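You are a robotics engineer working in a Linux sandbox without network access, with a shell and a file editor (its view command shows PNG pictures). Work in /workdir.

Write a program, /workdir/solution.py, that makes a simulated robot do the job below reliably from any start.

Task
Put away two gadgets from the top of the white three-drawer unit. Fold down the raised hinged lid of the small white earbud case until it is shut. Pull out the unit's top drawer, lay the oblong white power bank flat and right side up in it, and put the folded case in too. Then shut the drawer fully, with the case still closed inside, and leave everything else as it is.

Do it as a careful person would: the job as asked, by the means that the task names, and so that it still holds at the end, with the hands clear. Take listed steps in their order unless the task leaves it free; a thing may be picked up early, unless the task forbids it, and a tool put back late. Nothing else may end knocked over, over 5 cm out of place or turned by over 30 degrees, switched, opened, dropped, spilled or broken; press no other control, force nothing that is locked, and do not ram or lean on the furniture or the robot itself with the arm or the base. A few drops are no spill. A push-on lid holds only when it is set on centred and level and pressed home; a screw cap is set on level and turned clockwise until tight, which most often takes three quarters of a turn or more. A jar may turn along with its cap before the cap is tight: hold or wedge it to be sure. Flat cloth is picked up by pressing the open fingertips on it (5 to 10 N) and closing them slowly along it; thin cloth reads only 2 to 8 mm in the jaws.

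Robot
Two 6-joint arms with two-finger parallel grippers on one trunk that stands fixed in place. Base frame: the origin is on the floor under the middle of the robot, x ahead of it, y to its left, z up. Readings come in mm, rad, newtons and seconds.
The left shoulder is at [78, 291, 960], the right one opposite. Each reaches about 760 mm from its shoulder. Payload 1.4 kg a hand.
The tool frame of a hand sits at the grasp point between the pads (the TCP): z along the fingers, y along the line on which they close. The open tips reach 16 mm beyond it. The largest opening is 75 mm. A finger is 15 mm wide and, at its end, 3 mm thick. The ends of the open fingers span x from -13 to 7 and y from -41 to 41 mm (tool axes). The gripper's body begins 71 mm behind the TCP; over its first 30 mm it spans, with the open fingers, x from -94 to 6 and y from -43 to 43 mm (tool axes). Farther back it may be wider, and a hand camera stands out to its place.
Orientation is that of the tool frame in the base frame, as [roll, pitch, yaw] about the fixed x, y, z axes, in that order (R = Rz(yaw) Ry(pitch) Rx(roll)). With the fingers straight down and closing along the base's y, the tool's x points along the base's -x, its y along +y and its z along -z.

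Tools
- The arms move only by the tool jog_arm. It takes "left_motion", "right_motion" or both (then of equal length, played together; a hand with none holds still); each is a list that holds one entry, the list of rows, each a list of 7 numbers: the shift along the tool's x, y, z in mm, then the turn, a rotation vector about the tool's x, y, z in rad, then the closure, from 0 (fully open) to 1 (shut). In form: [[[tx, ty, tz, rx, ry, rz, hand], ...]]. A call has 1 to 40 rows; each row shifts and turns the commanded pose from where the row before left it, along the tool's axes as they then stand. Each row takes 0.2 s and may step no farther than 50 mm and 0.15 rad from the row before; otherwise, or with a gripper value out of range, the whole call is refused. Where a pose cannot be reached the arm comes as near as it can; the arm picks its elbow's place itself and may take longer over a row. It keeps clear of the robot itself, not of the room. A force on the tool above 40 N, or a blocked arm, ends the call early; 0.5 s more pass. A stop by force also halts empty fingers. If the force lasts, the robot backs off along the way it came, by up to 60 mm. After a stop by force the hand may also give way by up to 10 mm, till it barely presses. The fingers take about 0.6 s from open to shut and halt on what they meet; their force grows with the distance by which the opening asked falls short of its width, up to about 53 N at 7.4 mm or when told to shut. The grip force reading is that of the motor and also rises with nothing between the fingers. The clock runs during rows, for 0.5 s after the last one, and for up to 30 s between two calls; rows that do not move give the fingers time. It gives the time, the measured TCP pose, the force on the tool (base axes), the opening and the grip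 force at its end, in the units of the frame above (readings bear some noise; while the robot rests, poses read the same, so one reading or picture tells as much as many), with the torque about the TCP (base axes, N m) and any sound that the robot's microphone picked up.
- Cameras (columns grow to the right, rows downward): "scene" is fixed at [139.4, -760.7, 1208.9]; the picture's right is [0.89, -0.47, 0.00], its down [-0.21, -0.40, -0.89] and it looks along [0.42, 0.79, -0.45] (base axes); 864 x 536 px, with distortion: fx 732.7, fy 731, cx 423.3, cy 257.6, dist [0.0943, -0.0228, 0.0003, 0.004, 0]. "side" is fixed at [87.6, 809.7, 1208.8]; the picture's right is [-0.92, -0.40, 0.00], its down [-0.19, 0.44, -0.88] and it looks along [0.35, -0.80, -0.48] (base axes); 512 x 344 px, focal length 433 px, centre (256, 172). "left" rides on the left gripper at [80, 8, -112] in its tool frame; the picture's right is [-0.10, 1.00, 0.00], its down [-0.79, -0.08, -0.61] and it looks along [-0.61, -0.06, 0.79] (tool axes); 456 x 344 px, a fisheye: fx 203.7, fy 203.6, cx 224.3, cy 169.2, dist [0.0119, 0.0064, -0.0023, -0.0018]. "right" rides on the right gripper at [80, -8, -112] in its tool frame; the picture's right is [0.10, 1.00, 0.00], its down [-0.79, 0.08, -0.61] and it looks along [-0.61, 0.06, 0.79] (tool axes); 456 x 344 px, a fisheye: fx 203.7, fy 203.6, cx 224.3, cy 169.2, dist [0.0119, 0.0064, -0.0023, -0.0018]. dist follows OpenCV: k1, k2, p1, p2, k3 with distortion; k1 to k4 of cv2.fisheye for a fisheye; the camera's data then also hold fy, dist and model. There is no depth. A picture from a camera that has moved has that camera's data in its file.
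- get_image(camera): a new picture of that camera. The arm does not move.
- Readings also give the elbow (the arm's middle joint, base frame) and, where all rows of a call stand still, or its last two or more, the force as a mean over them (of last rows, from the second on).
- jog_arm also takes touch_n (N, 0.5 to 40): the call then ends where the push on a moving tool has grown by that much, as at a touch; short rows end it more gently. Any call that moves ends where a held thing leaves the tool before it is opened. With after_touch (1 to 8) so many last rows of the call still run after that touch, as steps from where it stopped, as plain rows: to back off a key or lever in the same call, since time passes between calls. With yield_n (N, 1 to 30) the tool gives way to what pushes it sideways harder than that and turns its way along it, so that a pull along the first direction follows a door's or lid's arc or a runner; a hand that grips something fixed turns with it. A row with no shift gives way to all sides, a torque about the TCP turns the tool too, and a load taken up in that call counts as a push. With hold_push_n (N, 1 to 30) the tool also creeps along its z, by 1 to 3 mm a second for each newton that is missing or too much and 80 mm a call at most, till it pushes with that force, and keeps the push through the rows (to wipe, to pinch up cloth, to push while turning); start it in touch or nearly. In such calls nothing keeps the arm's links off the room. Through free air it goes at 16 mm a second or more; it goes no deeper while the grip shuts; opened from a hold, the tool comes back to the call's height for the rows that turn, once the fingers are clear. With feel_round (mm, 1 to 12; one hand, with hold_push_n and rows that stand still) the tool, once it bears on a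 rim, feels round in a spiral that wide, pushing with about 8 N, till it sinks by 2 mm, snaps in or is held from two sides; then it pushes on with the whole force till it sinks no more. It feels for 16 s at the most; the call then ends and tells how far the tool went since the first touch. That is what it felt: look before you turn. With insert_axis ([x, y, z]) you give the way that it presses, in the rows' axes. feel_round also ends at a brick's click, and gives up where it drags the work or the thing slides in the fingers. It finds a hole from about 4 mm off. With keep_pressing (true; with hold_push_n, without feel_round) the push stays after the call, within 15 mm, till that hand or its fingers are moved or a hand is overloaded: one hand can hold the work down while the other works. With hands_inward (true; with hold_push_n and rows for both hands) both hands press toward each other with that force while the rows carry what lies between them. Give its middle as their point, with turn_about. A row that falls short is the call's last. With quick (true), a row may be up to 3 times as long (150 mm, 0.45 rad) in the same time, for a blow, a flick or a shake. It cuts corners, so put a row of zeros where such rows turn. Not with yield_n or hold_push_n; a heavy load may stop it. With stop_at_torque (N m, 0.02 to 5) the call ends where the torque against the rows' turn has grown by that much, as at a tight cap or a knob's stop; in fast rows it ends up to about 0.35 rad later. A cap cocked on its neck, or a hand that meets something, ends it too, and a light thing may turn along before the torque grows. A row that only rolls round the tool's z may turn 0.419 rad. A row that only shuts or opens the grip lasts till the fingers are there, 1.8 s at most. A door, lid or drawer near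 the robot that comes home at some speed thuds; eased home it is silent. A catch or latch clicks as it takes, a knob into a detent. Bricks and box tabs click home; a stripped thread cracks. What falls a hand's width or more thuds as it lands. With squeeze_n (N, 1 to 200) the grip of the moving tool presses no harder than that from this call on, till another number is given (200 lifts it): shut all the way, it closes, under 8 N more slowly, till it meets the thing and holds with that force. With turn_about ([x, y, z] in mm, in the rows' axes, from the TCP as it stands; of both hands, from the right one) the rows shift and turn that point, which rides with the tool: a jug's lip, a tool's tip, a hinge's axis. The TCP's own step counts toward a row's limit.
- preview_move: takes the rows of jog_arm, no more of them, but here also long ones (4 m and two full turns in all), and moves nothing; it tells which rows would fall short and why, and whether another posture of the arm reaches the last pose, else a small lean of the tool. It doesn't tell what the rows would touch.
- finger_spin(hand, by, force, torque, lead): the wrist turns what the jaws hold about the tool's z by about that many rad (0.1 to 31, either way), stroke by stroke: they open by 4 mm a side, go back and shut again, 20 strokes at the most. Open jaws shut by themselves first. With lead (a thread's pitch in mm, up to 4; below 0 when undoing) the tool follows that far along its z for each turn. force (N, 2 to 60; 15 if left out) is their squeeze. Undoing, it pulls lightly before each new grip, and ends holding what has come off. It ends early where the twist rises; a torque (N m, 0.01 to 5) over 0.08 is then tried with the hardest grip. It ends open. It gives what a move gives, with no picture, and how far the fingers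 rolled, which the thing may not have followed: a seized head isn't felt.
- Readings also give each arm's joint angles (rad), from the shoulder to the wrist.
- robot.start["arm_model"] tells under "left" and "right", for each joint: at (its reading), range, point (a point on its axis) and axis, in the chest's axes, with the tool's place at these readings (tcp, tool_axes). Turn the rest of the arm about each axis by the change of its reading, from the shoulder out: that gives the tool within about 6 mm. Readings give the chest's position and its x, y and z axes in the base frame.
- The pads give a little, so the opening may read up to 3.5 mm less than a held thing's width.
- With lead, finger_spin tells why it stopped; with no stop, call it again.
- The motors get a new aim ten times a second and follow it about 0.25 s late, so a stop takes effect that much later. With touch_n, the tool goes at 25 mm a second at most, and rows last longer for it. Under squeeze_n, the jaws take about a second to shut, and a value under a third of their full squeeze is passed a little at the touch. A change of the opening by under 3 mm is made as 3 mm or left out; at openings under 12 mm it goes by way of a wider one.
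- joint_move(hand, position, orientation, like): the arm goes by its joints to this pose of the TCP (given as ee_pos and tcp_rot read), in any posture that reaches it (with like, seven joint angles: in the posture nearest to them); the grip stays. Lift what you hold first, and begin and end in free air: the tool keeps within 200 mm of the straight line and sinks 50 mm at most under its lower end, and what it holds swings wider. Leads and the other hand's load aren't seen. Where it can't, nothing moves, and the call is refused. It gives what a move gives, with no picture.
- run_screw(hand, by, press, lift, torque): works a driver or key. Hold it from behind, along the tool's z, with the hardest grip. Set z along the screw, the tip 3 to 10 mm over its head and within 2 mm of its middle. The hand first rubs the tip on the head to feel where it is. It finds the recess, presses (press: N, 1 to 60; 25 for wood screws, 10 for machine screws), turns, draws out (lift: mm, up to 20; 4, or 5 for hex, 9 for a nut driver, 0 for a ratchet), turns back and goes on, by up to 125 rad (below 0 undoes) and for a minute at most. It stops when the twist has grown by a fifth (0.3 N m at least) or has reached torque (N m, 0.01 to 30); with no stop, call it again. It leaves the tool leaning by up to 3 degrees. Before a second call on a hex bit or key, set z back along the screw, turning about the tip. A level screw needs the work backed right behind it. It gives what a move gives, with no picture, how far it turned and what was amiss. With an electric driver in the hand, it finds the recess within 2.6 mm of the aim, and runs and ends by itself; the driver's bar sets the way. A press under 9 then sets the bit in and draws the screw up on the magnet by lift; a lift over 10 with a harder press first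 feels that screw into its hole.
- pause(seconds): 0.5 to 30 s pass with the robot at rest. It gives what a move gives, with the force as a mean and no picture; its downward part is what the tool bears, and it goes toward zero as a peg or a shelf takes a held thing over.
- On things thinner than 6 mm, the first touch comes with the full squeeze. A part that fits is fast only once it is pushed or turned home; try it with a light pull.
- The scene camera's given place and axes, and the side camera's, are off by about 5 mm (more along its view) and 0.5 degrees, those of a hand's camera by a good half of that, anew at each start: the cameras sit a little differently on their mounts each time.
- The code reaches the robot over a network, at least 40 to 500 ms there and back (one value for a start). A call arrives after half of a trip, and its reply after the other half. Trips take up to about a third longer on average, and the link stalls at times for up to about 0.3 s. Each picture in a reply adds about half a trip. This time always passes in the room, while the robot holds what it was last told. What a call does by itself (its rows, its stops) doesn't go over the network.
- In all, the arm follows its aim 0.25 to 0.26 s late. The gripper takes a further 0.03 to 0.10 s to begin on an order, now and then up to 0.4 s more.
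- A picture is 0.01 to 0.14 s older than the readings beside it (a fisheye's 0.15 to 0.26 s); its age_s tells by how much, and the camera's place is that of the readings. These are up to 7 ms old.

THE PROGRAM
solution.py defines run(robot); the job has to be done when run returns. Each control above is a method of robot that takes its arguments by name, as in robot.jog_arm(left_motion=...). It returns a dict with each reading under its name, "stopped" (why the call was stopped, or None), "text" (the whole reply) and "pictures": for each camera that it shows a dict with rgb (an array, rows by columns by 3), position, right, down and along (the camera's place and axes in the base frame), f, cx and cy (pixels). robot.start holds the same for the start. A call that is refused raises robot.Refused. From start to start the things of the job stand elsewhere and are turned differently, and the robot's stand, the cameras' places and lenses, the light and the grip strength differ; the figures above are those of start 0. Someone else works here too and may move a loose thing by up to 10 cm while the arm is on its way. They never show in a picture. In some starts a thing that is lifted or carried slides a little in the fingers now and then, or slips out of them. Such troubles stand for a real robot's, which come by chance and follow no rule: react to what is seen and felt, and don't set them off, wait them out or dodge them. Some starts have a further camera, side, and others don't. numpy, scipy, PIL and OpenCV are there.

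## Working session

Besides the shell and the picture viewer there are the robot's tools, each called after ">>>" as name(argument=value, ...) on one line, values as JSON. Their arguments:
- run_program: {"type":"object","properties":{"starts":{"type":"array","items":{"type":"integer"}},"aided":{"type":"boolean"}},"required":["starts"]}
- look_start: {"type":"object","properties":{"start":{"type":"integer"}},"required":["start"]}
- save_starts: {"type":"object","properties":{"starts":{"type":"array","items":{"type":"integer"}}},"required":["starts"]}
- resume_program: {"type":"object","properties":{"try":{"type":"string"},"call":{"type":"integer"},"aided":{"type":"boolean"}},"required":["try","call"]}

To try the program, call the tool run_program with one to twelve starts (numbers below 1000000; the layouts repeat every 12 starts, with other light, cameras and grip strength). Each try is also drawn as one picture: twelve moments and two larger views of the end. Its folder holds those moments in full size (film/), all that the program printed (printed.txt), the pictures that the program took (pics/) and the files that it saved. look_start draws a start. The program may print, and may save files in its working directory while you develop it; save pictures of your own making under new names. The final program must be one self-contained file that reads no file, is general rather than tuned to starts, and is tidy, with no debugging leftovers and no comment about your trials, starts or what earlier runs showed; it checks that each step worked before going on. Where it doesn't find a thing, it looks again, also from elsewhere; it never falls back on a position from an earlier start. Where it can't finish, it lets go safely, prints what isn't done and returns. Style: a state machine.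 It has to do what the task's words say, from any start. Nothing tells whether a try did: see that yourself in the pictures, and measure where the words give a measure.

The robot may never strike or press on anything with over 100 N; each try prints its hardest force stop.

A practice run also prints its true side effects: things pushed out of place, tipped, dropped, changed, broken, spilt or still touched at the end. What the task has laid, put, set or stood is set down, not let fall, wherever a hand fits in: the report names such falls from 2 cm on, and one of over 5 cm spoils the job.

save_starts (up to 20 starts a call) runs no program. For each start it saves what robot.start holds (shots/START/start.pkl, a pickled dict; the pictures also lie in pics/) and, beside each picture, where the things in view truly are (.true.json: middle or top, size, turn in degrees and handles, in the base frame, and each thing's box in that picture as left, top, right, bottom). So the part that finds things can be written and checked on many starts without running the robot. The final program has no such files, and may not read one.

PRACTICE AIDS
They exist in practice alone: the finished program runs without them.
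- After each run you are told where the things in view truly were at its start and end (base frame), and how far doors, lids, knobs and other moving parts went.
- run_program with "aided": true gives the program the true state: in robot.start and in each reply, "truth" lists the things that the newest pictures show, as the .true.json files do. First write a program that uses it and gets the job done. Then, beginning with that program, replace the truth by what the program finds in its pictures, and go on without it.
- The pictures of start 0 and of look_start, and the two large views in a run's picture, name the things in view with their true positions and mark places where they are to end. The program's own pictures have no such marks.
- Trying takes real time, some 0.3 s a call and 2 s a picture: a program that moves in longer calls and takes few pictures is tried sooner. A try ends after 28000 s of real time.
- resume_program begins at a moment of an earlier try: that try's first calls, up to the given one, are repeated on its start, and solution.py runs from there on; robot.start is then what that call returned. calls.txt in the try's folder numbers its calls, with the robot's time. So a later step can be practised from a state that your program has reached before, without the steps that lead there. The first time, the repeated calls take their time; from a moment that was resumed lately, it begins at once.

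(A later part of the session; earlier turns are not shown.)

```bash
cd /workdir; cat src/a_geo.py src/b_edges.py src/c_view.py
```

```text
"""Put the earbud case and the power bank away in the top drawer of the white unit.

Everything is planned in the unit's frame: the origin lies on the floor under the middle of
the front edge of its top, x points into the unit, y to its left, z up. Millimetres, radians.
"""
from collections import Counter
from contextlib import suppress
from dataclasses import dataclass, field, replace
from enum import Enum, auto
from itertools import product

import cv2
import numpy as np
from scipy.spatial.transform import Rotation

X, Y, Z = EYE = np.eye(3)
NONE = np.zeros(3)
DOWN = np.diag([-1.0, 1.0, -1.0])       # fingers down, closing along y, camera on the -x side
rad = np.radians

# Shape of the unit
TOP_Z, SLAB_Z, DEPTH, HALF_WIDTH, BODY_HALF = 700.0, 670.6, 324.7, 219.3, 215.5
FRONT_X, FRONT_HALF, FRONT_Z = (-11.9, -1.1), 203.0, (468.0, 647.4)
FLOOR_Z, TUB_X, TUB_Z, INNER_HALF = 464.0, 13.0, 622.0, 190.0
BAR, BAR_HALF, BAR_RADIUS, DRAWER_PITCH = np.array([-35.6, 10.0, 584.6]), 60.0, 4.6, 208.1

# Shape of the gadgets: x across, y along; the hinge of the case is on its +x side
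BANK, DISPLAY = np.array([35.0, 85.0, 14.0]), np.array([19.6, 49.8])
CASE, TRAY_HEIGHT, WALL, LID_THICKNESS = np.array([46.0, 60.0, 22.0]), 18.0, 3.0, 4.0

# Shape of the robot
FULL_OPENING = 75.0
FINGERTIP = np.array([4.0, 0.0, 16.0])
PLATFORM = ((-95, -445, 785), (175, 445, 875))      # with the margin that the robot keeps to it

# Ways of working
FOLD_OPENING, BAR_OPENING = 18.0, 24.0
HOVER, HIGH_HOVER, CARRY_Z, SAFE_Z = 32.0, 70.0, TOP_Z + 45, 800.0
SHUT_SLIDE, WIDE_SLIDE, NEAR_X = 2.5, 190.0, 55.0
HANDHOLDS = BAR, np.array([np.mean(FRONT_X), BAR[1], FRONT_Z[1] + 2])       # the handle, the top of the front


class Trouble(Exception):
    """A step could not be done as planned."""


class OutOfReach(Trouble):
    """No arm can take the poses that a step needs."""


class Lost(Trouble):
    """A gadget is not to be seen from any viewpoint."""


# ---------------------------------------------------------------- geometry

def norm(v):
    return np.linalg.norm(v, axis=-1)


def normed(v):
    return v / (norm(v)[..., None] + 1e-12)


def dot(a, b):
    return np.einsum('...i,...i', a, b)


def turn(vector):
    """Rotation matrices of rotation vectors."""
    vector = np.asarray(vector, float)
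    return Rotation.from_rotvec(vector.reshape(-1, 3)).as_matrix().reshape(vector.shape + (3,))


def turn_vector(matrix):
    return Rotation.from_matrix(matrix.reshape(-1, 3, 3)).as_rotvec().reshape(matrix.shape[:-1])


def about(axis, angle):
    return turn(np.multiply.outer(angle, axis))


def pose(place=NONE, axes=EYE):
    """Homogeneous matrices of places and orientations."""
    place, axes = np.asarray(place, float), np.asarray(axes, float)
    out = np.zeros(np.broadcast_shapes(place.shape[:-1], axes.shape[:-2]) + (4, 4))
    out[..., :3, :3], out[..., :3, 3], out[..., 3, 3] = axes, place, 1
    return out


def nudge(six):
    return pose(six[:3], turn(six[3:6]))


def shifted(frame, by):
    return pose(by) @ frame


def carry(frame, points):
    """Points of a frame, or of several, in the axes that the frame is given in."""
    return np.asarray(points, float) @ frame[..., :3, :3].mT + (frame[:3, 3] if frame.ndim == 2 else frame[..., None, :3, 3])


def grid(*ranges):
    return np.array(list(product(*ranges)), float).T


def between(a, b, shares):
    """Poses on the straight way from a to b."""
    spin = turn_vector(a[:3, :3].T @ b[:3, :3])
    return pose(a[:3, 3] + np.outer(shares, b[:3, 3] - a[:3, 3]), a[:3, :3] @ turn(np.outer(shares, spin)))


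inverse = np.linalg.inv


@dataclass
class Box:
    low: tuple
    high: tuple
    frame: np.ndarray = field(default_factory=pose)

    def distance(self, points):
        local = carry(inverse(self.frame), points)
        gap = np.maximum(np.subtract(self.low, local), local - np.array(self.high))
        return norm(np.maximum(gap, 0)) + np.minimum(gap.max(-1), 0)

    def hides(self, points, eye, shrink=2.0):
        """Whether the lines from the points to the eye pass through the box."""
        local = inverse(self.frame)
        start = carry(local, points)
        way = carry(local, eye) - start + 1e-9
        a, b = (np.add(self.low, shrink) - start) / way, (np.subtract(self.high, shrink) - start) / way
        return np.minimum(np.maximum(a, b).min(-1), 1) > np.maximum(np.minimum(a, b).max(-1), 0)


def unit_boxes(slide):
    """The solid parts of the unit with its top drawer out by so much."""
    front, back = FRONT_X[0] - slide, FRONT_X[1] - slide
    boxes = [Box((0, -HALF_WIDTH, SLAB_Z), (DEPTH, HALF_WIDTH, TOP_Z)),
             Box((front, -FRONT_HALF, FRONT_Z[0]), (back, FRONT_HALF, FRONT_Z[1])),
             Box((back, -FRONT_HALF, FLOOR_Z), (TUB_X - slide, FRONT_HALF, TUB_Z)),
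             Box((back, -FRONT_HALF, FLOOR_Z - 12), (DEPTH, FRONT_HALF, FLOOR_Z)),
             Box((0, -BODY_HALF, 0), (DEPTH, BODY_HALF, FLOOR_Z))]
    for low, high in ((INNER_HALF, BODY_HALF), (-BODY_HALF, -INNER_HALF)):
        boxes.append(Box((0, low, FLOOR_Z), (DEPTH, high, SLAB_Z)))
        boxes.append(Box((back, max(low, -FRONT_HALF), FLOOR_Z), (0, min(high, FRONT_HALF), TUB_Z)))
    return boxes


# ---------------------------------------------------------------- edge models
# A model is a table with one row for each point on an edge. The edge may be rounded, and the
# picture is expected to get darker across it toward OUT (SIGN -1: brighter, 0: either). It shows
# only while the camera lies on the SEEN side of one face and not on the HIDDEN side of another.

POINT, ALONG, OUT, SEEN, HIDDEN = (slice(i, i + 3) for i in range(0, 15, 3))
RADIUS, SIGN = 15, 16


def edge(a, b, count, out=NONE, seen=NONE, hidden=NONE, radius=0.0, sign=1):
    a, b = np.array(a, float), np.array(b, float)
    points = a + np.outer((np.arange(count) + 0.5) / count, b - a)
    return np.hstack([points, np.tile([*normed(b - a), *out, *seen, *hidden, radius, sign], (count, 1))])


def unsigned(model, rows=slice(None)):
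    model = model.copy()
    model[rows, SIGN] = 0
    return model


def outline(low, high, radius, counts, without=()):
    """The silhouette edges of a rounded box, but for those beside the faces in 'without'."""
    low, high, rows = np.add(low, radius), np.subtract(high, radius), []
    for k, s, t in product(range(3), (-1, 1), (-1, 1)):
        one, other = s * EYE[k - 1], t * EYE[k - 2]
        if counts[k] and not any(dot(one + other, face) > 0 for face in without):
            start = np.where(one + other > 0, high, low)
            end = start + (high - low) * EYE[k]
            rows += [edge(start, end, counts[k], one + other, one, other, radius),
                     edge(start, end, counts[k], one + other, other, one, radius)]
    return np.vstack(rows)


def rectangle(size, height, sign):
    """The border of a level patch, but for its corners."""
    rows = []
    for k, s in product((0, 1), (-1, 1)):
        middle, half = s * EYE[k] * size[k] / 2 + Z * height, EYE[1 - k] * (size[1 - k] / 2 - 3)
        rows.append(edge(middle - half, middle + half, int(size[1 - k] / 5), s * EYE[k], Z, sign=sign))
    return np.vstack(rows)


def dark_rod(a, b, count):
    return np.vstack([edge(p, q, count, radius=BAR_RADIUS, sign=-1) for p, q in ((a, b), (b, a))])


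def placed(model, frame):
    model = model.copy()
    model[:, POINT] = carry(frame, model[:, POINT])
    for part in (ALONG, OUT, SEEN, HIDDEN):
        model[:, part] = model[:, part] @ frame[:3, :3].T
    return model


def silhouette(model, eye):
    """The model's edge points as seen from the eye, the way across each, and which show."""
    sight = normed(eye - model[..., POINT])
    across = normed(np.cross(model[..., ALONG], sight))
    across *= np.where(dot(across, model[..., OUT]) < 0, -1, 1)[..., None]
    shows = (dot(sight, model[..., SEEN]) >= 0) & (dot(sight, model[..., HIDDEN]) <= 0)
    shows &= np.abs(dot(sight, model[..., ALONG])) < 0.97
    return model[..., POINT] + across * model[..., RADIUS, None], across, shows


def handle_edges(level):
    middle = BAR - Z * DRAWER_PITCH * level
    ends = [middle + Y * BAR_HALF * s for s in (-1, 1)]
    posts = [dark_rod(end + X * 6, end + X * 21, 3) for end in ends]
    return np.vstack([dark_rod(ends[0] + Y * 8, ends[1] - Y * 8, 10), *posts])


BODY_EDGES = np.vstack([
    outline((0, -HALF_WIDTH, SLAB_Z), (DEPTH, HALF_WIDTH, TOP_Z), 7, (24, 32, 0)),
    outline((0, -BODY_HALF, 60), (DEPTH, BODY_HALF, FLOOR_Z), 1, (0, 0, 10), [X]),
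    handle_edges(1), handle_edges(2)])
DRAWER_EDGES = np.vstack([
    outline((FRONT_X[0], -FRONT_HALF, FRONT_Z[0]), (FRONT_X[1], FRONT_HALF, FRONT_Z[1]), 2, (0, 28, 10), [-Z]),
    handle_edges(0)])


def unit_edges(slide):
    return np.vstack([BODY_EDGES, placed(DRAWER_EDGES, pose(-X * slide))])


def lid_frame(angle):
    return pose((CASE[0] / 2, 0, TRAY_HEIGHT), about(Y, angle))


LID_PLATE = (-CASE[0], -CASE[1] / 2, 1), (0, CASE[1] / 2, LID_THICKNESS), 1.4
RAISED_LID_EDGES = unsigned(outline(*LID_PLATE, (6, 10, 0), [X]))
RIM_EDGES = rectangle(CASE[:2] - 2 * WALL, TRAY_HEIGHT, -1)
SHUT_CASE_EDGES = placed(outline(*LID_PLATE, (9, 12, 0)), lid_frame(0))
SHADED_CASE_EDGES = np.vstack([         # under the hand the lid may be darker than what lies behind it
    unsigned(SHUT_CASE_EDGES, SHUT_CASE_EDGES[:, SEEN] @ Z > 0.5),
    outline(CASE * (-0.5, -0.5, 0), (*CASE[:2] / 2, TRAY_HEIGHT), 3, (5, 7, 2), [Z])])
BANK_EDGES = np.vstack([
    rectangle(DISPLAY, BANK[2], -1),
    outline(BANK * (-0.5, -0.5, 0), BANK * (0.5, 0.5, 1), 4.3, (4, 8, 0))])


def open_case_edges(lid):
    return np.vstack([RIM_EDGES, placed(RAISED_LID_EDGES, lid_frame(lid))])


def finger_edges(opening):
    """Outline of the two dark fingers, in the tool's frame."""
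    inner = [(-8.2, 0, 13), (-18.9, 0, 0), (-28.6, 0, -15), (-38.7, 0, -30)]
    outer = [(7, 2.2, 13), (7, 4.2, 0), (7, 7.8, -15), (7, 14.3, -30), (7, 20.9, -45), (7, 22.7, -62)]
    rows = []
    for side, (line, out) in product((-1, 1), ((inner, -Y), (outer, Y))):
        points = (np.array(line) + Y * opening / 2) * (1, side, 1)
        rows += [edge(a, b, 5, out * side, sign=-1) for a, b in zip(points, points[1:])]
    return np.vstack(rows)


# ---------------------------------------------------------------- pictures

def sample(image, pixels):
    flat = pixels.reshape(-1, pixels.shape[-2], 2).astype(np.float32)
    values = cv2.remap(image, flat[..., 0], flat[..., 1], cv2.INTER_LINEAR)
    return values.reshape(pixels.shape[:-1] + image.shape[2:])


class View:
    """One picture, with the pose of its camera and a mask of the pixels that count."""

    def __init__(self, picture):
        self.lens = picture
        axes = np.array([picture['right'], picture['down'], picture['along']], float).T
        self.pose = pose(picture['position'], Rotation.from_matrix(axes).as_matrix())
        grey = np.log(np.asarray(picture['rgb'], np.float32).mean(2) + 8)
        self.grey = cv2.GaussianBlur(grey, (0, 0), 0.8)
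        self.mask = np.zeros(grey.shape, np.float32)
        self.mask[3:-3, 3:-3] = 1
        self.fisheye = picture.get('model') == 'fisheye'
        if self.fisheye:
            rows, columns = np.indices(grey.shape)
            self.mask[np.hypot(columns - picture['cx'], rows - picture['cy']) > 1.05 * picture['f']] = 0

    @property
    def eye(self):
        return self.pose[:3, 3]

    def blur(self, length, point):
        """So many mm at a point, in pixels."""
        return length * self.lens['f'] / norm(self.eye - point)

    def project(self, points, camera=None):
        camera = self.pose if camera is None else camera
        x, y, z = np.moveaxis((points - camera[:3, 3]) @ camera[:3, :3], -1, 0)
        k = [*self.lens.get('dist', ()), 0, 0, 0, 0, 0]
        if self.fisheye:
            r = np.hypot(x, y) + 1e-9
            angle = np.arctan2(r, z)
            scale = angle * np.polyval([k[3], k[2], k[1], k[0], 1], np.minimum(angle, 1.5) ** 2) / r
            u, v = x * scale, y * scale
        else:
            u, v = (np.clip(w / np.maximum(z, 1e-3), -1.2, 1.2) for w in (x, y))
            r = u * u + v * v
            scale = np.polyval([k[4], k[1], k[0], 1], r)
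            u, v = (u * scale + 2 * k[2] * u * v + k[3] * (r + 2 * u * u),
                    v * scale + 2 * k[3] * u * v + k[2] * (r + 2 * v * v))
        return np.stack([u * self.lens['f'] + self.lens['cx'],
                         v * self.lens.get('fy', self.lens['f']) + self.lens['cy']], -1)

    def blank(self, corners, camera=None, margin=3):
        """Take a convex body out of the pixels that count."""
        corners = np.asarray(corners, float)
        points = np.vstack([corners + (corner - corners) * share for corner in corners for share in (0, 0.35)])
        hull = cv2.convexHull(np.round(self.project(points, camera)).astype(np.int32))
        cv2.fillConvexPoly(self.mask, hull, 0)
        cv2.polylines(self.mask, [hull], True, 0, 2 * margin + 1)

    def blank_gripper(self, mount, opening):
        finger = np.array([(7, 0, 17), (-4, 0, 17), (7, 3, 17), (7, 22, -45), (7, 23, -71), (7, 0, -71), (-75, 0, -62)])
        for side in (-1, 1):
            self.blank((finger + Y * opening / 2) * (1, side, 1), mount)
        self.blank(list(product((7,), (-20, opening / 2 + 23), (-61, -75))), mount)
        self.blank(list(product((7, -94), (-60, 60), (-73, -130))), mount)

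    def trace(self, model, blocks=(), camera=None):
        """Where the model's edges fall in the picture, the way they get darker, and which show."""
        camera = self.pose if camera is None else camera
        points, across, shows = silhouette(model, camera[:3, 3])
        for box in blocks:
            shows &= ~box.hides(points, camera[:3, 3])
        pixels = self.project(points, camera)
        along = normed(self.project(points + model[:, ALONG], camera) - pixels)
        darker = along[:, ::-1] * (-1, 1)
        outward = np.sign(dot(self.project(points + across, camera) - pixels, darker))
        darker *= np.where(model[:, SIGN] < 0, -outward, outward)[:, None]
        return pixels, darker, shows & (sample(self.mask, pixels) > 0.99)

    def seek(self, pixels, darker, either, reach):
        """The best step in brightness near each pixel: how far off it lies, and its weight."""
        steps = np.arange(-reach - 1, reach + 1.1, 0.5)
        line = pixels[:, None] + darker[:, None] * steps[:, None]
        left, middle, right = (sample(self.grey, line + darker[:, None, ::-1] * (-k, k)) for k in (-1.5, 0, 1.5))
        profile, askew, steps = (left + middle + right) / 3, np.abs(left - right)[:, 2:-2] / 3, steps[2:-2]
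        slope = profile[:, :-2] - profile[:, 2:]
        slope[either] = np.abs(slope[either])
        before, peak, after = slope[:, :-2], slope[:, 1:-1], slope[:, 2:]
        offset = steps + 0.25 * np.clip((before - after) / np.minimum(before - 2 * peak + after, -1e-6), -1, 1)
        peak = np.where(peak >= np.maximum(np.maximum(before, after), np.maximum(3 * askew, 0.012)), peak, 0)
        best = np.arange(len(peak)), np.argmax(peak * np.exp(-0.85 * (steps / reach) ** 2), 1)
        return offset[best], np.minimum(peak[best] / 0.035, 1)

    def slopes(self, blur):
        """For each pixel the way in which the picture gets darker across the nearest edge, if that is near and clear."""
        grey = cv2.GaussianBlur(self.grey, (0, 0), 0.5 * blur)
        slope = -np.dstack([cv2.Sobel(grey, -1, 1, 0), cv2.Sobel(grey, -1, 0, 1)]) / 8
        size, way, pixels = norm(slope), normed(slope), np.dstack(np.indices(grey.shape)[::-1])
        crest = size >= np.maximum(np.maximum(sample(size, pixels + way), sample(size, pixels - way)), 0.003)
        distance, nearest = cv2.distanceTransformWithLabels(np.uint8(~crest), cv2.DIST_L2, 5, labelType=cv2.DIST_LABEL_PIXEL)
        fading = np.exp(-0.125 * (distance / blur) ** 2) * self.mask
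        return (slope / (size + 0.005)[..., None])[crest][nearest - 1] * fading[..., None]

    def sweep(self, model, xs, ys, yaws, blur, blocks=()):
        """How well the upright model fits at each place and yaw: the sum of its edges, and their number."""
        step, slopes = xs[1] - xs[0], self.slopes(blur)
        points = model[:, POINT] + normed(model[:, OUT]) * model[:, RADIUS, None]
        pad = int(norm(points[:, :2]).max() / step) + 2
        wide = np.meshgrid(*(v[0] + step * np.arange(-pad, len(v) + pad) for v in (xs, ys)), indexing='ij')
        kinds, kind_of = np.unique(np.c_[np.round(points[:, 2]), model[:, 3:]], axis=0, return_inverse=True)
        total, count = np.zeros((2, len(yaws), len(xs), len(ys)), np.float32)
        for height in np.unique(kinds[:, 0]):
            plane = np.dstack([*wide, np.full_like(wide[0], height)])
            pixels, sight = self.project(plane), normed(self.eye - plane).astype(np.float32)
            slope, valid = sample(slopes, pixels), sample(self.mask, pixels) > 0.99
            for box in blocks:
                valid &= ~box.hides(plane, self.eye)
            darker = np.dstack([dot(self.project(plane + axis) - pixels, slope) for axis in EYE])
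            sideways, strength = np.cross(sight, normed(darker).astype(np.float32)), dot(slope, slope)
            for k, (i, yaw) in product(np.flatnonzero(kinds[:, 0] == height), enumerate(yaws)):
                spin = about(Z, yaw).astype(np.float32)
                along, out, seen, hidden = kinds[k, 1:13].reshape(4, 3).astype(np.float32) @ spin.T
                shows = valid & (sight @ seen >= 0) & (sight @ hidden <= 0)
                fit = sideways @ along * np.where(sight @ np.cross(out, along) < 0, -1, 1)
                fit = strength * (fit ** 2 / (1.01 - (sight @ along) ** 2)) ** 2 * (shows & (fit * kinds[k, -1] >= 0))
                for a, b in np.round(points[kind_of.ravel() == k] @ spin[:2].T / step).astype(int) + pad:
                    total[i] += fit[a:a + len(xs), b:b + len(ys)]
                    count[i] += shows[a:a + len(xs), b:b + len(ys)]
        return total, count

    def aim(self, model, blocks, limit=rad(10), step=rad(0.7)):
        """The turn of the camera about its own axes that best lays the model on the picture."""
        _, darker, shows = self.trace(model, blocks)
        rays = carry(inverse(self.pose), silhouette(model, self.eye)[0][shows])
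        angles, slopes, best = np.arange(-limit, limit + step / 2, step), self.slopes(1.5), (-1, NONE)
        for roll in angles[::2]:
            turns = np.array(list(product(angles, angles, [roll])))
            fit = dot(sample(slopes, self.project(rays @ turn(turns), pose())), darker[shows])
            fit = (np.maximum(fit, 0) ** 2).sum(1)
            best = max(best, (fit.max(), turns[fit.argmax()]), key=lambda item: item[0])
        return best[1]


@dataclass
class Fit:
    value: np.ndarray
    spread: np.ndarray      # covariance
    counts: np.ndarray      # edge points in view, for each picture
    found: np.ndarray       # those that lie where the model has them
    stray: float            # a price for straying from the prior

    @property
    def share(self):
        return self.found.sum() / max(self.counts.sum(), 1)

    @property
    def merit(self):
        return self.found.sum() - self.stray


def fit_edges(views, scene, prior, spread, reaches, start=None, blocks=()):
    """Least-squares fit of a model to the pictures. scene(value) gives the model and the cameras' poses."""
    root = np.linalg.cholesky(spread)
    state = np.zeros(len(prior)) if start is None else np.linalg.solve(root, start - prior)
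    for reach in reaches:
        scenes = [scene(prior + root @ (state + 1e-3 * step)) for step in (0 * state, *np.eye(len(state)))]
        normal, pull, (found, counts) = np.eye(len(state)), -state, np.zeros((2, len(views)))
        for k, view in enumerate(views):
            pixels, darker, shows = view.trace(scenes[0][0], blocks, scenes[0][1][k])
            if not shows.any():
                continue
            pixels, darker = pixels[shows], darker[shows]
            offset, weight = view.seek(pixels, darker, scenes[0][0][shows, SIGN] == 0, reach)
            moved = [view.project(silhouette(model[shows], cameras[k][:3, 3])[0], cameras[k]) for model, cameras in scenes[1:]]
            slopes = dot(np.array(moved) - pixels, darker) / 1e-3
            found[k], counts[k] = weight[np.abs(offset) < 1.2].sum(), len(pixels)
            weight = weight / (1 + (offset / (0.3 * reach)) ** 2)
            normal, pull = normal + (slopes * weight) @ slopes.T, pull + slopes @ (weight * offset)
        state = state + np.linalg.solve(normal, pull)
    return Fit(prior + root @ state, root @ inverse(normal) @ root.T, counts, found, state @ state / 2)


def variances(*sigmas):
    return np.diag(np.hstack(sigmas).astype(float) ** 2)
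```

```bash
cd /workdir; cat src/d_arm.py src/e_gadget.py
```

```text
# ---------------------------------------------------------------- arms

JOINTS = [0, 1, 3, 4, 5, 6]
FRICTION = np.array([4, 11, 10, 10, 6, 5]) / 1000       # a joint comes to rest about so far short of its aim
STRAIGHT = np.array([0, 0, 0.58, 0, 0, 0])              # a nearly straight elbow does not hold its place
FOLDED = np.array([0.6, -0.2, 2.35, 0.55, 1.57, 0])     # drawn in, so that it sweeps little room as it turns aside
PARKED = np.r_[-0.2, FOLDED[1:]]
FLEX = np.r_[[1.5] * 3, [rad(0.3)] * 3]                 # error of the tool that differs from look to look


class Arm:
    """One arm: its kinematics, the errors of its readings as the camera shows them, and its moves."""

    def __init__(self, robot, name):
        self.robot, self.name, self.side = robot, name, 1 if name == 'left' else -1
        start, model = robot.start, robot.start['arm_model'][name]
        chest = pose(start['chest position'], np.array(start['chest axes'], float).T)
        self.zero, self.limits = np.array(model['at'])[JOINTS], np.array(model['range'])[JOINTS]
        self.points = carry(chest, np.array(model['point'])[JOINTS])
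        self.axes = normed(np.array(model['axis'])[JOINTS] @ chest[:3, :3].T)
        self.tool = chest @ pose(model['tcp'], Rotation.from_matrix(np.array(model['tool_axes']).T).as_matrix())
        tool = pose(start[name + '_ee_pos'], Rotation.from_euler('xyz', start[name + '_tcp_rot']).as_matrix())
        self.given_mount = inverse(tool) @ View(start['pictures'][name]).pose
        self.base = pose()                              # the robot's base in the unit's frame
        self.errors = np.zeros(15)                      # joint offsets, shift of the base, flex at the tool
        self.spread = variances(rad([1.5, 2.5, 3, 4, 4, 3]), [14] * 3, FLEX)
        self.mount_errors = np.zeros(6), variances([2.5] * 3, [rad(0.3)] * 3)
        self.last_look = None                           # the tool's pose at the last look that fitted
        self.lags = np.array([-FRICTION, FRICTION])     # of each joint after a move down or up
        self.heading = np.zeros(6)
        self.closure = 0.0
        self.adrift = False                             # a row fell short, so the commanded pose is in doubt
        self.read(start)
        self.aim = self.angles.copy()                   # joint angles of the commanded pose

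    def read(self, reply):
        self.reply = reply
        self.angles = np.array(reply[self.name + '_joint angles'])[JOINTS]
        self.opening = reply[self.name + '_opening']

    # kinematics

    def chain(self, angles, errors=None):
        """The tool's pose, a point on each joint's axis, and the axes."""
        errors = self.errors if errors is None else errors
        spins = turn((angles + errors[:6] - self.zero)[..., None] * self.axes)
        frame, points, axes = np.broadcast_to(shifted(self.base, errors[6:9]), angles.shape[:-1] + (4, 4)), [], []
        for k, (point, axis) in enumerate(zip(self.points, self.axes)):
            points.append(frame[..., :3, :3] @ point + frame[..., :3, 3])
            axes.append(frame[..., :3, :3] @ axis)
            frame = frame @ pose(point - spins[..., k, :, :] @ point, spins[..., k, :, :])
        return frame @ self.tool @ nudge(errors[9:15]), np.stack(points, -2), np.stack(axes, -2)

    @property
    def pose(self):
        return self.chain(self.angles)[0]

    @property
    def parked(self):
        return np.abs(self.angles - PARKED).max() < 0.2

    @property
    def mount(self):
        return self.given_mount @ nudge(self.mount_errors[0])

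    def drawn_in(self, poses, inward, up):
        """Poses moved level toward the shoulder, and up."""
        way = normed((carry(self.base, self.points[1]) - poses[..., :3, 3]) * (1, 1, 0))
        return shifted(poses, way * inward + Z * up)

    def within_reach(self, goal):
        """The pose, drawn in as far as the joints need it."""
        poses = self.drawn_in(goal, np.arange(0, 201, 10)[:, None], 0)
        return poses[np.argmax(self.solve(poses)[1] > 0.02)]

    def solve(self, goals, seed=None):
        """Joint angles for tool poses, and the room that each leaves to the joints' limits (below 0: out of reach)."""
        seed = np.array([0.5, 1.0, 1.3, 0.3, 1.57, 0.0]) if seed is None else seed
        angles = np.broadcast_to(seed, (len(goals), 6)).copy()
        active, miss = np.arange(len(goals)), np.zeros(len(goals))
        for _ in range(25):
            tool, points, axes = self.chain(angles[active])
            place, goal = tool[:, :3, 3], goals[active]
            error = np.hstack([goal[:, :3, 3] - place, 200 * turn_vector(goal[:, :3, :3] @ tool[:, :3, :3].mT)])
            slopes = np.concatenate([np.cross(axes, place[:, None] - points), 200 * axes], -1)
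            step = np.linalg.solve(slopes @ slopes.mT + 20 * np.eye(6), slopes @ error[..., None])[..., 0]
            step /= np.maximum(1, np.abs(step).max(1, keepdims=True) / 0.4)
            angles[active], miss[active] = np.clip(angles[active] + step, *self.limits.T), norm(error)
            active = active[miss[active] > 0.2]
            if not len(active):
                break
        room = np.minimum(angles - self.limits[:, 0] - STRAIGHT, self.limits[:, 1] - angles).min(1)
        return angles, np.where(miss < 1, room, -1)

    def spheres(self, angles, opening):
        """Balls that cover the hand, but for its fingertips, and the forearm."""
        hand = [(88, 8 * self.side, -119, 21, 0), (45, 8 * self.side, -119, 9, 0), (-44, 0, -122, 36, 0), (-44, 0, -175, 34, 0)]
        for s in (-1, 1):
            hand += [(-3, s * 7, -30, 10, s), (-3, s * 12, -58, 11, s), (-45, s * 5, -42, 8, s), (-85, s * 11, -66, 12, s),
                     (-80, s * 30, -86, 15, 0), (-8, s * 30, -86, 15, 0)]
        hand = np.array(hand, float)                    # place, radius, and the finger that it moves with
        tool, points, axes = self.chain(angles)
        elbow, wrist, motor = points[..., 2, :], points[..., 3, :], points[..., 4, :]
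        rise = np.cross(normed(wrist - elbow), axes[..., 2, :])
        arm = [motor + 24 * axes[..., 4, :] * np.sign(dot(axes[..., 4, :], motor - points[..., 5, :]))[..., None], wrist]
        arm += [elbow + (wrist - elbow) * k + rise * 50 * (1 - k) for k in (0.25, 0.5, 0.75)]
        centres = carry(tool, hand[:, :3] + np.multiply.outer(opening, np.outer(hand[:, 4], Y / 2)))
        return np.concatenate([centres, np.stack(arm, -2)], -2), np.r_[hand[:, 3], 41, 42, 36, 36, 36]

    def clearance(self, angles, opening, boxes):
        centres, radii = self.spheres(angles, opening)
        boxes = [*boxes, Box(*PLATFORM, shifted(self.base, self.errors[6:9]))]
        return np.min([(box.distance(centres) - radii).min(-1) for box in boxes], 0)

    def strain(self, poses, opening, boxes, margin=25.0):
        """A cost for tool poses, which grows near the joints' limits and near the boxes."""
        angles, room = self.solve(poses.reshape(-1, 4, 4))
        clearance = self.clearance(angles.reshape(poses.shape[:-2] + (6,)), opening, boxes)
        return crowding(room.reshape(clearance.shape), 0.04, 0.3) + crowding(clearance, 0.3 * margin, margin)

    def shaft(self, low, boxes):
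        """The cost, the foot and the head of a roomy upright line that leads from beside a pose to the safe height."""
        asides = grid(np.arange(-70, 51, 10), np.arange(-60, 61, 15), [0]).T
        lines = shifted(low, asides + np.linspace(0, SAFE_Z - low[2, 3], 9)[:, None, None] * Z)
        cost = self.strain(lines, FULL_OPENING, boxes).max(0)
        best = np.argmin(np.minimum(cost, 20) + norm(asides) / 40)
        return cost[best], *lines[[0, -1], best]

    # moves

    def jog(self, aims, **options):
        """Command the joint angles one after the other, as rows of tool steps."""
        frames = self.chain(np.vstack([self.aim, aims]), 0 * self.errors)[0]
        rows = []
        for a, b in zip(frames, frames[1:]):
            whole = inverse(a) @ b
            count = int(max(norm(whole[:3, 3]) / 45, norm(turn_vector(whole[:3, :3])) / 0.14)) + 1
            way = between(a, b, np.linspace(0, 1, count + 1))
            rows += [[*s[:3, 3].tolist(), *turn_vector(s[:3, :3]).tolist(), self.closure] for s in inverse(way[:-1]) @ way[1:]]
        for first in range(0, len(rows), 40):
            self.read(self.robot.jog_arm(**{self.name + '_motion': [rows[first:first + 40]]}, **options))
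            self.adrift |= any('out of reach' in key for key in self.reply)
            if self.reply['stopped']:
                self.aim = self.angles.copy()
                raise Trouble(f'the {self.name} arm was stopped: {self.reply["stopped"]}')
        self.aim = np.array(aims[-1])

    def follow(self, path, free=True):
        """Pass through joint angles, each aimed beyond by what friction will hold back."""
        if free and self.adrift:
            self.anchor()
        aims, last = [], self.angles
        for angles in path:
            self.heading = np.where(np.abs(angles - last) > 0.0015, np.sign(angles - last), self.heading)
            last = np.where(np.abs(angles - last) > 0.0015, angles, last)
            aims.append(angles + self.lags.mean(0) + self.heading * np.diff(self.lags, axis=0)[0] / 2)
        start = self.angles
        self.jog(np.clip(aims, *self.limits.T))
        if free and not self.adrift and self.angles[2] > STRAIGHT[2] + 0.1:
            for k in np.flatnonzero((self.angles - start) * self.heading > 0.004):
                row = int(self.heading[k] > 0)
                self.lags[row, k] += 0.35 * np.clip(self.aim[k] - self.angles[k] - self.lags[row, k], -0.012, 0.012)

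    def track(self, goals, step):
        """Joint angles along straight lines through tool poses, about a step (mm) apart and slower at the ends."""
        goals = np.array([self.pose, *goals])
        lengths = [max(norm(b[:3, 3] - a[:3, 3]), 250 * norm(turn_vector(a[:3, :3].T @ b[:3, :3])), 0.1)
                   for a, b in zip(goals, goals[1:])]
        marks = np.r_[0, np.cumsum(lengths)]
        places = np.interp(eased(marks[-1] / step) * marks[-1], marks, np.arange(len(goals)))
        poses = [between(goals[k], goals[k + 1], [s - k])[0] for s in places for k in [min(int(s), len(goals) - 2)]]
        angles, room = self.solve(np.array(poses), self.angles)
        if room.min() < -0.25:
            raise Trouble(f'the {self.name} arm cannot reach along the way')
        return angles

    def glide(self, *goals, step=12.0, free=True):
        self.follow(self.track(goals, step), free)

    def anchor(self):
        """Command the pose that the arm is at, in the robot's own terms."""
        reply, self.aim, self.adrift = self.reply, self.angles.copy(), False
        self.read(self.robot.joint_move(hand=self.name, position=list(reply[self.name + '_ee_pos']),
                                        orientation=list(reply[self.name + '_tcp_rot']),
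                                        like=list(reply[self.name + '_joint angles'])))

    def swing(self, angles):
        """Go to joint angles by turning the joints evenly."""
        way = angles - self.angles
        if np.abs(way).max() > 0.03:
            self.follow(self.angles + np.outer(eased(np.abs(way * (1.5, 1.5, 1.3, 1, 1, 0.8)).max() / 0.11), way))

    def swing_to(self, goal):
        self.swing(self.solve(self.within_reach(goal)[None])[0][0])

    def miss(self, goal):
        return carry(self.pose, FINGERTIP) - carry(goal, FINGERTIP)

    def enter(self, goal, back, tolerance):
        """Come to a pose in a straight line from so far back; try again, aimed off by the miss, if it misses."""
        aim = goal
        for _ in range(3):
            if self.adrift:
                self.anchor()
            self.glide(shifted(aim, back), aim, step=6, free=False)
            if norm(self.miss(goal)) < tolerance:
                return
            aim = shifted(aim, -np.clip(0.6 * self.miss(goal), -4, 4))
            self.glide(shifted(self.pose, 1.3 * back), step=8, free=False)
        raise Trouble(f'the {self.name} hand does not get to its place')

    def press(self, way, behind, limit):
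        """Creep on till something holds the hand back by so many mm, and tell whether it did."""
        start, stride = self.pose, 3.5
        step = self.solve(shifted(start, way * stride)[None], self.angles)[0][0] - self.angles
        for asked in np.arange(stride, limit + stride, stride):
            self.jog(np.clip(self.aim + np.outer((0.25, 0.5, 0.75, 1), step), *self.limits.T))
            if asked - dot(carry(self.pose, FINGERTIP) - carry(start, FINGERTIP), way) > behind:
                return True
        return False

    def relax(self):
        """Stop pushing on whatever the hand touches."""
        aim = self.angles + self.lags.mean(0)
        self.jog([(self.aim + aim) / 2, aim])

    def grip(self, opening, **options):
        self.closure = float(np.clip(1 - opening / FULL_OPENING, 0, 1))
        self.jog([self.aim] * 2, **options)

    def rest(self):
        for _ in range(4):
            before = self.pose
            self.read(self.robot.pause(seconds=0.5))
            if norm(self.miss(before)) < 1.5:
                return


def crowding(room, least, ample):
    """A cost that is nil with ample room and infinite with too little."""
    return np.where(room > least, 4 * np.maximum(1 - room / ample, 0) ** 2, np.inf)


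def eased(steps):
    """Shares of a way, in about so many even steps, that start and end slowly."""
    even = max(int(np.ceil(steps - 1.6)), 0)
    sizes = np.r_[0.4, np.ones(even), 0.6, 0.3, 0.1]
    return np.cumsum(sizes) / sizes.sum()



# ---------------------------------------------------------------- gadgets

@dataclass
class Gadget:
    name: str
    size: np.ndarray
    lids: tuple                 # the lid angles at which to search for it
    frame: np.ndarray = None    # at the middle of the underside, where it was last seen
    lid: float = 0.0
    laid: bool = False          # it has been set down in the drawer
    misses: int = 0             # tries to pick it up since it was last held or drawn near
    shaded: bool = False
    overlooked: 'Gadget' = None     # as it was thought to lie when a close look last failed to show it

    def edges(self, lid):
        if self.size is BANK:
            return BANK_EDGES
        return open_case_edges(lid) if lid else SHADED_CASE_EDGES if self.shaded else SHUT_CASE_EDGES

    @property
    def yaw(self):
        return np.arctan2(self.frame[1, 0], self.frame[0, 0])

    @property
    def corners(self):
        """Its corners and the middles of its level edges and faces."""
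        return np.array(list(product((-0.5, 0, 0.5), (-0.5, 0, 0.5), (0, 1)))) * self.size

    @property
    def in_drawer(self):
        return self.frame is not None and self.frame[2, 3] < SLAB_Z

    @property
    def box(self):
        return Box(self.corners[0], self.corners[-1] + Z * CASE[0] * np.sin(self.lid), self.frame)

    def apart(self, other):
        """How far the two outlines lie from each other."""
        corners = carry(self.frame, self.corners)[:, None] - carry(other.frame, other.corners)
        return norm(corners).min(1).max()
```

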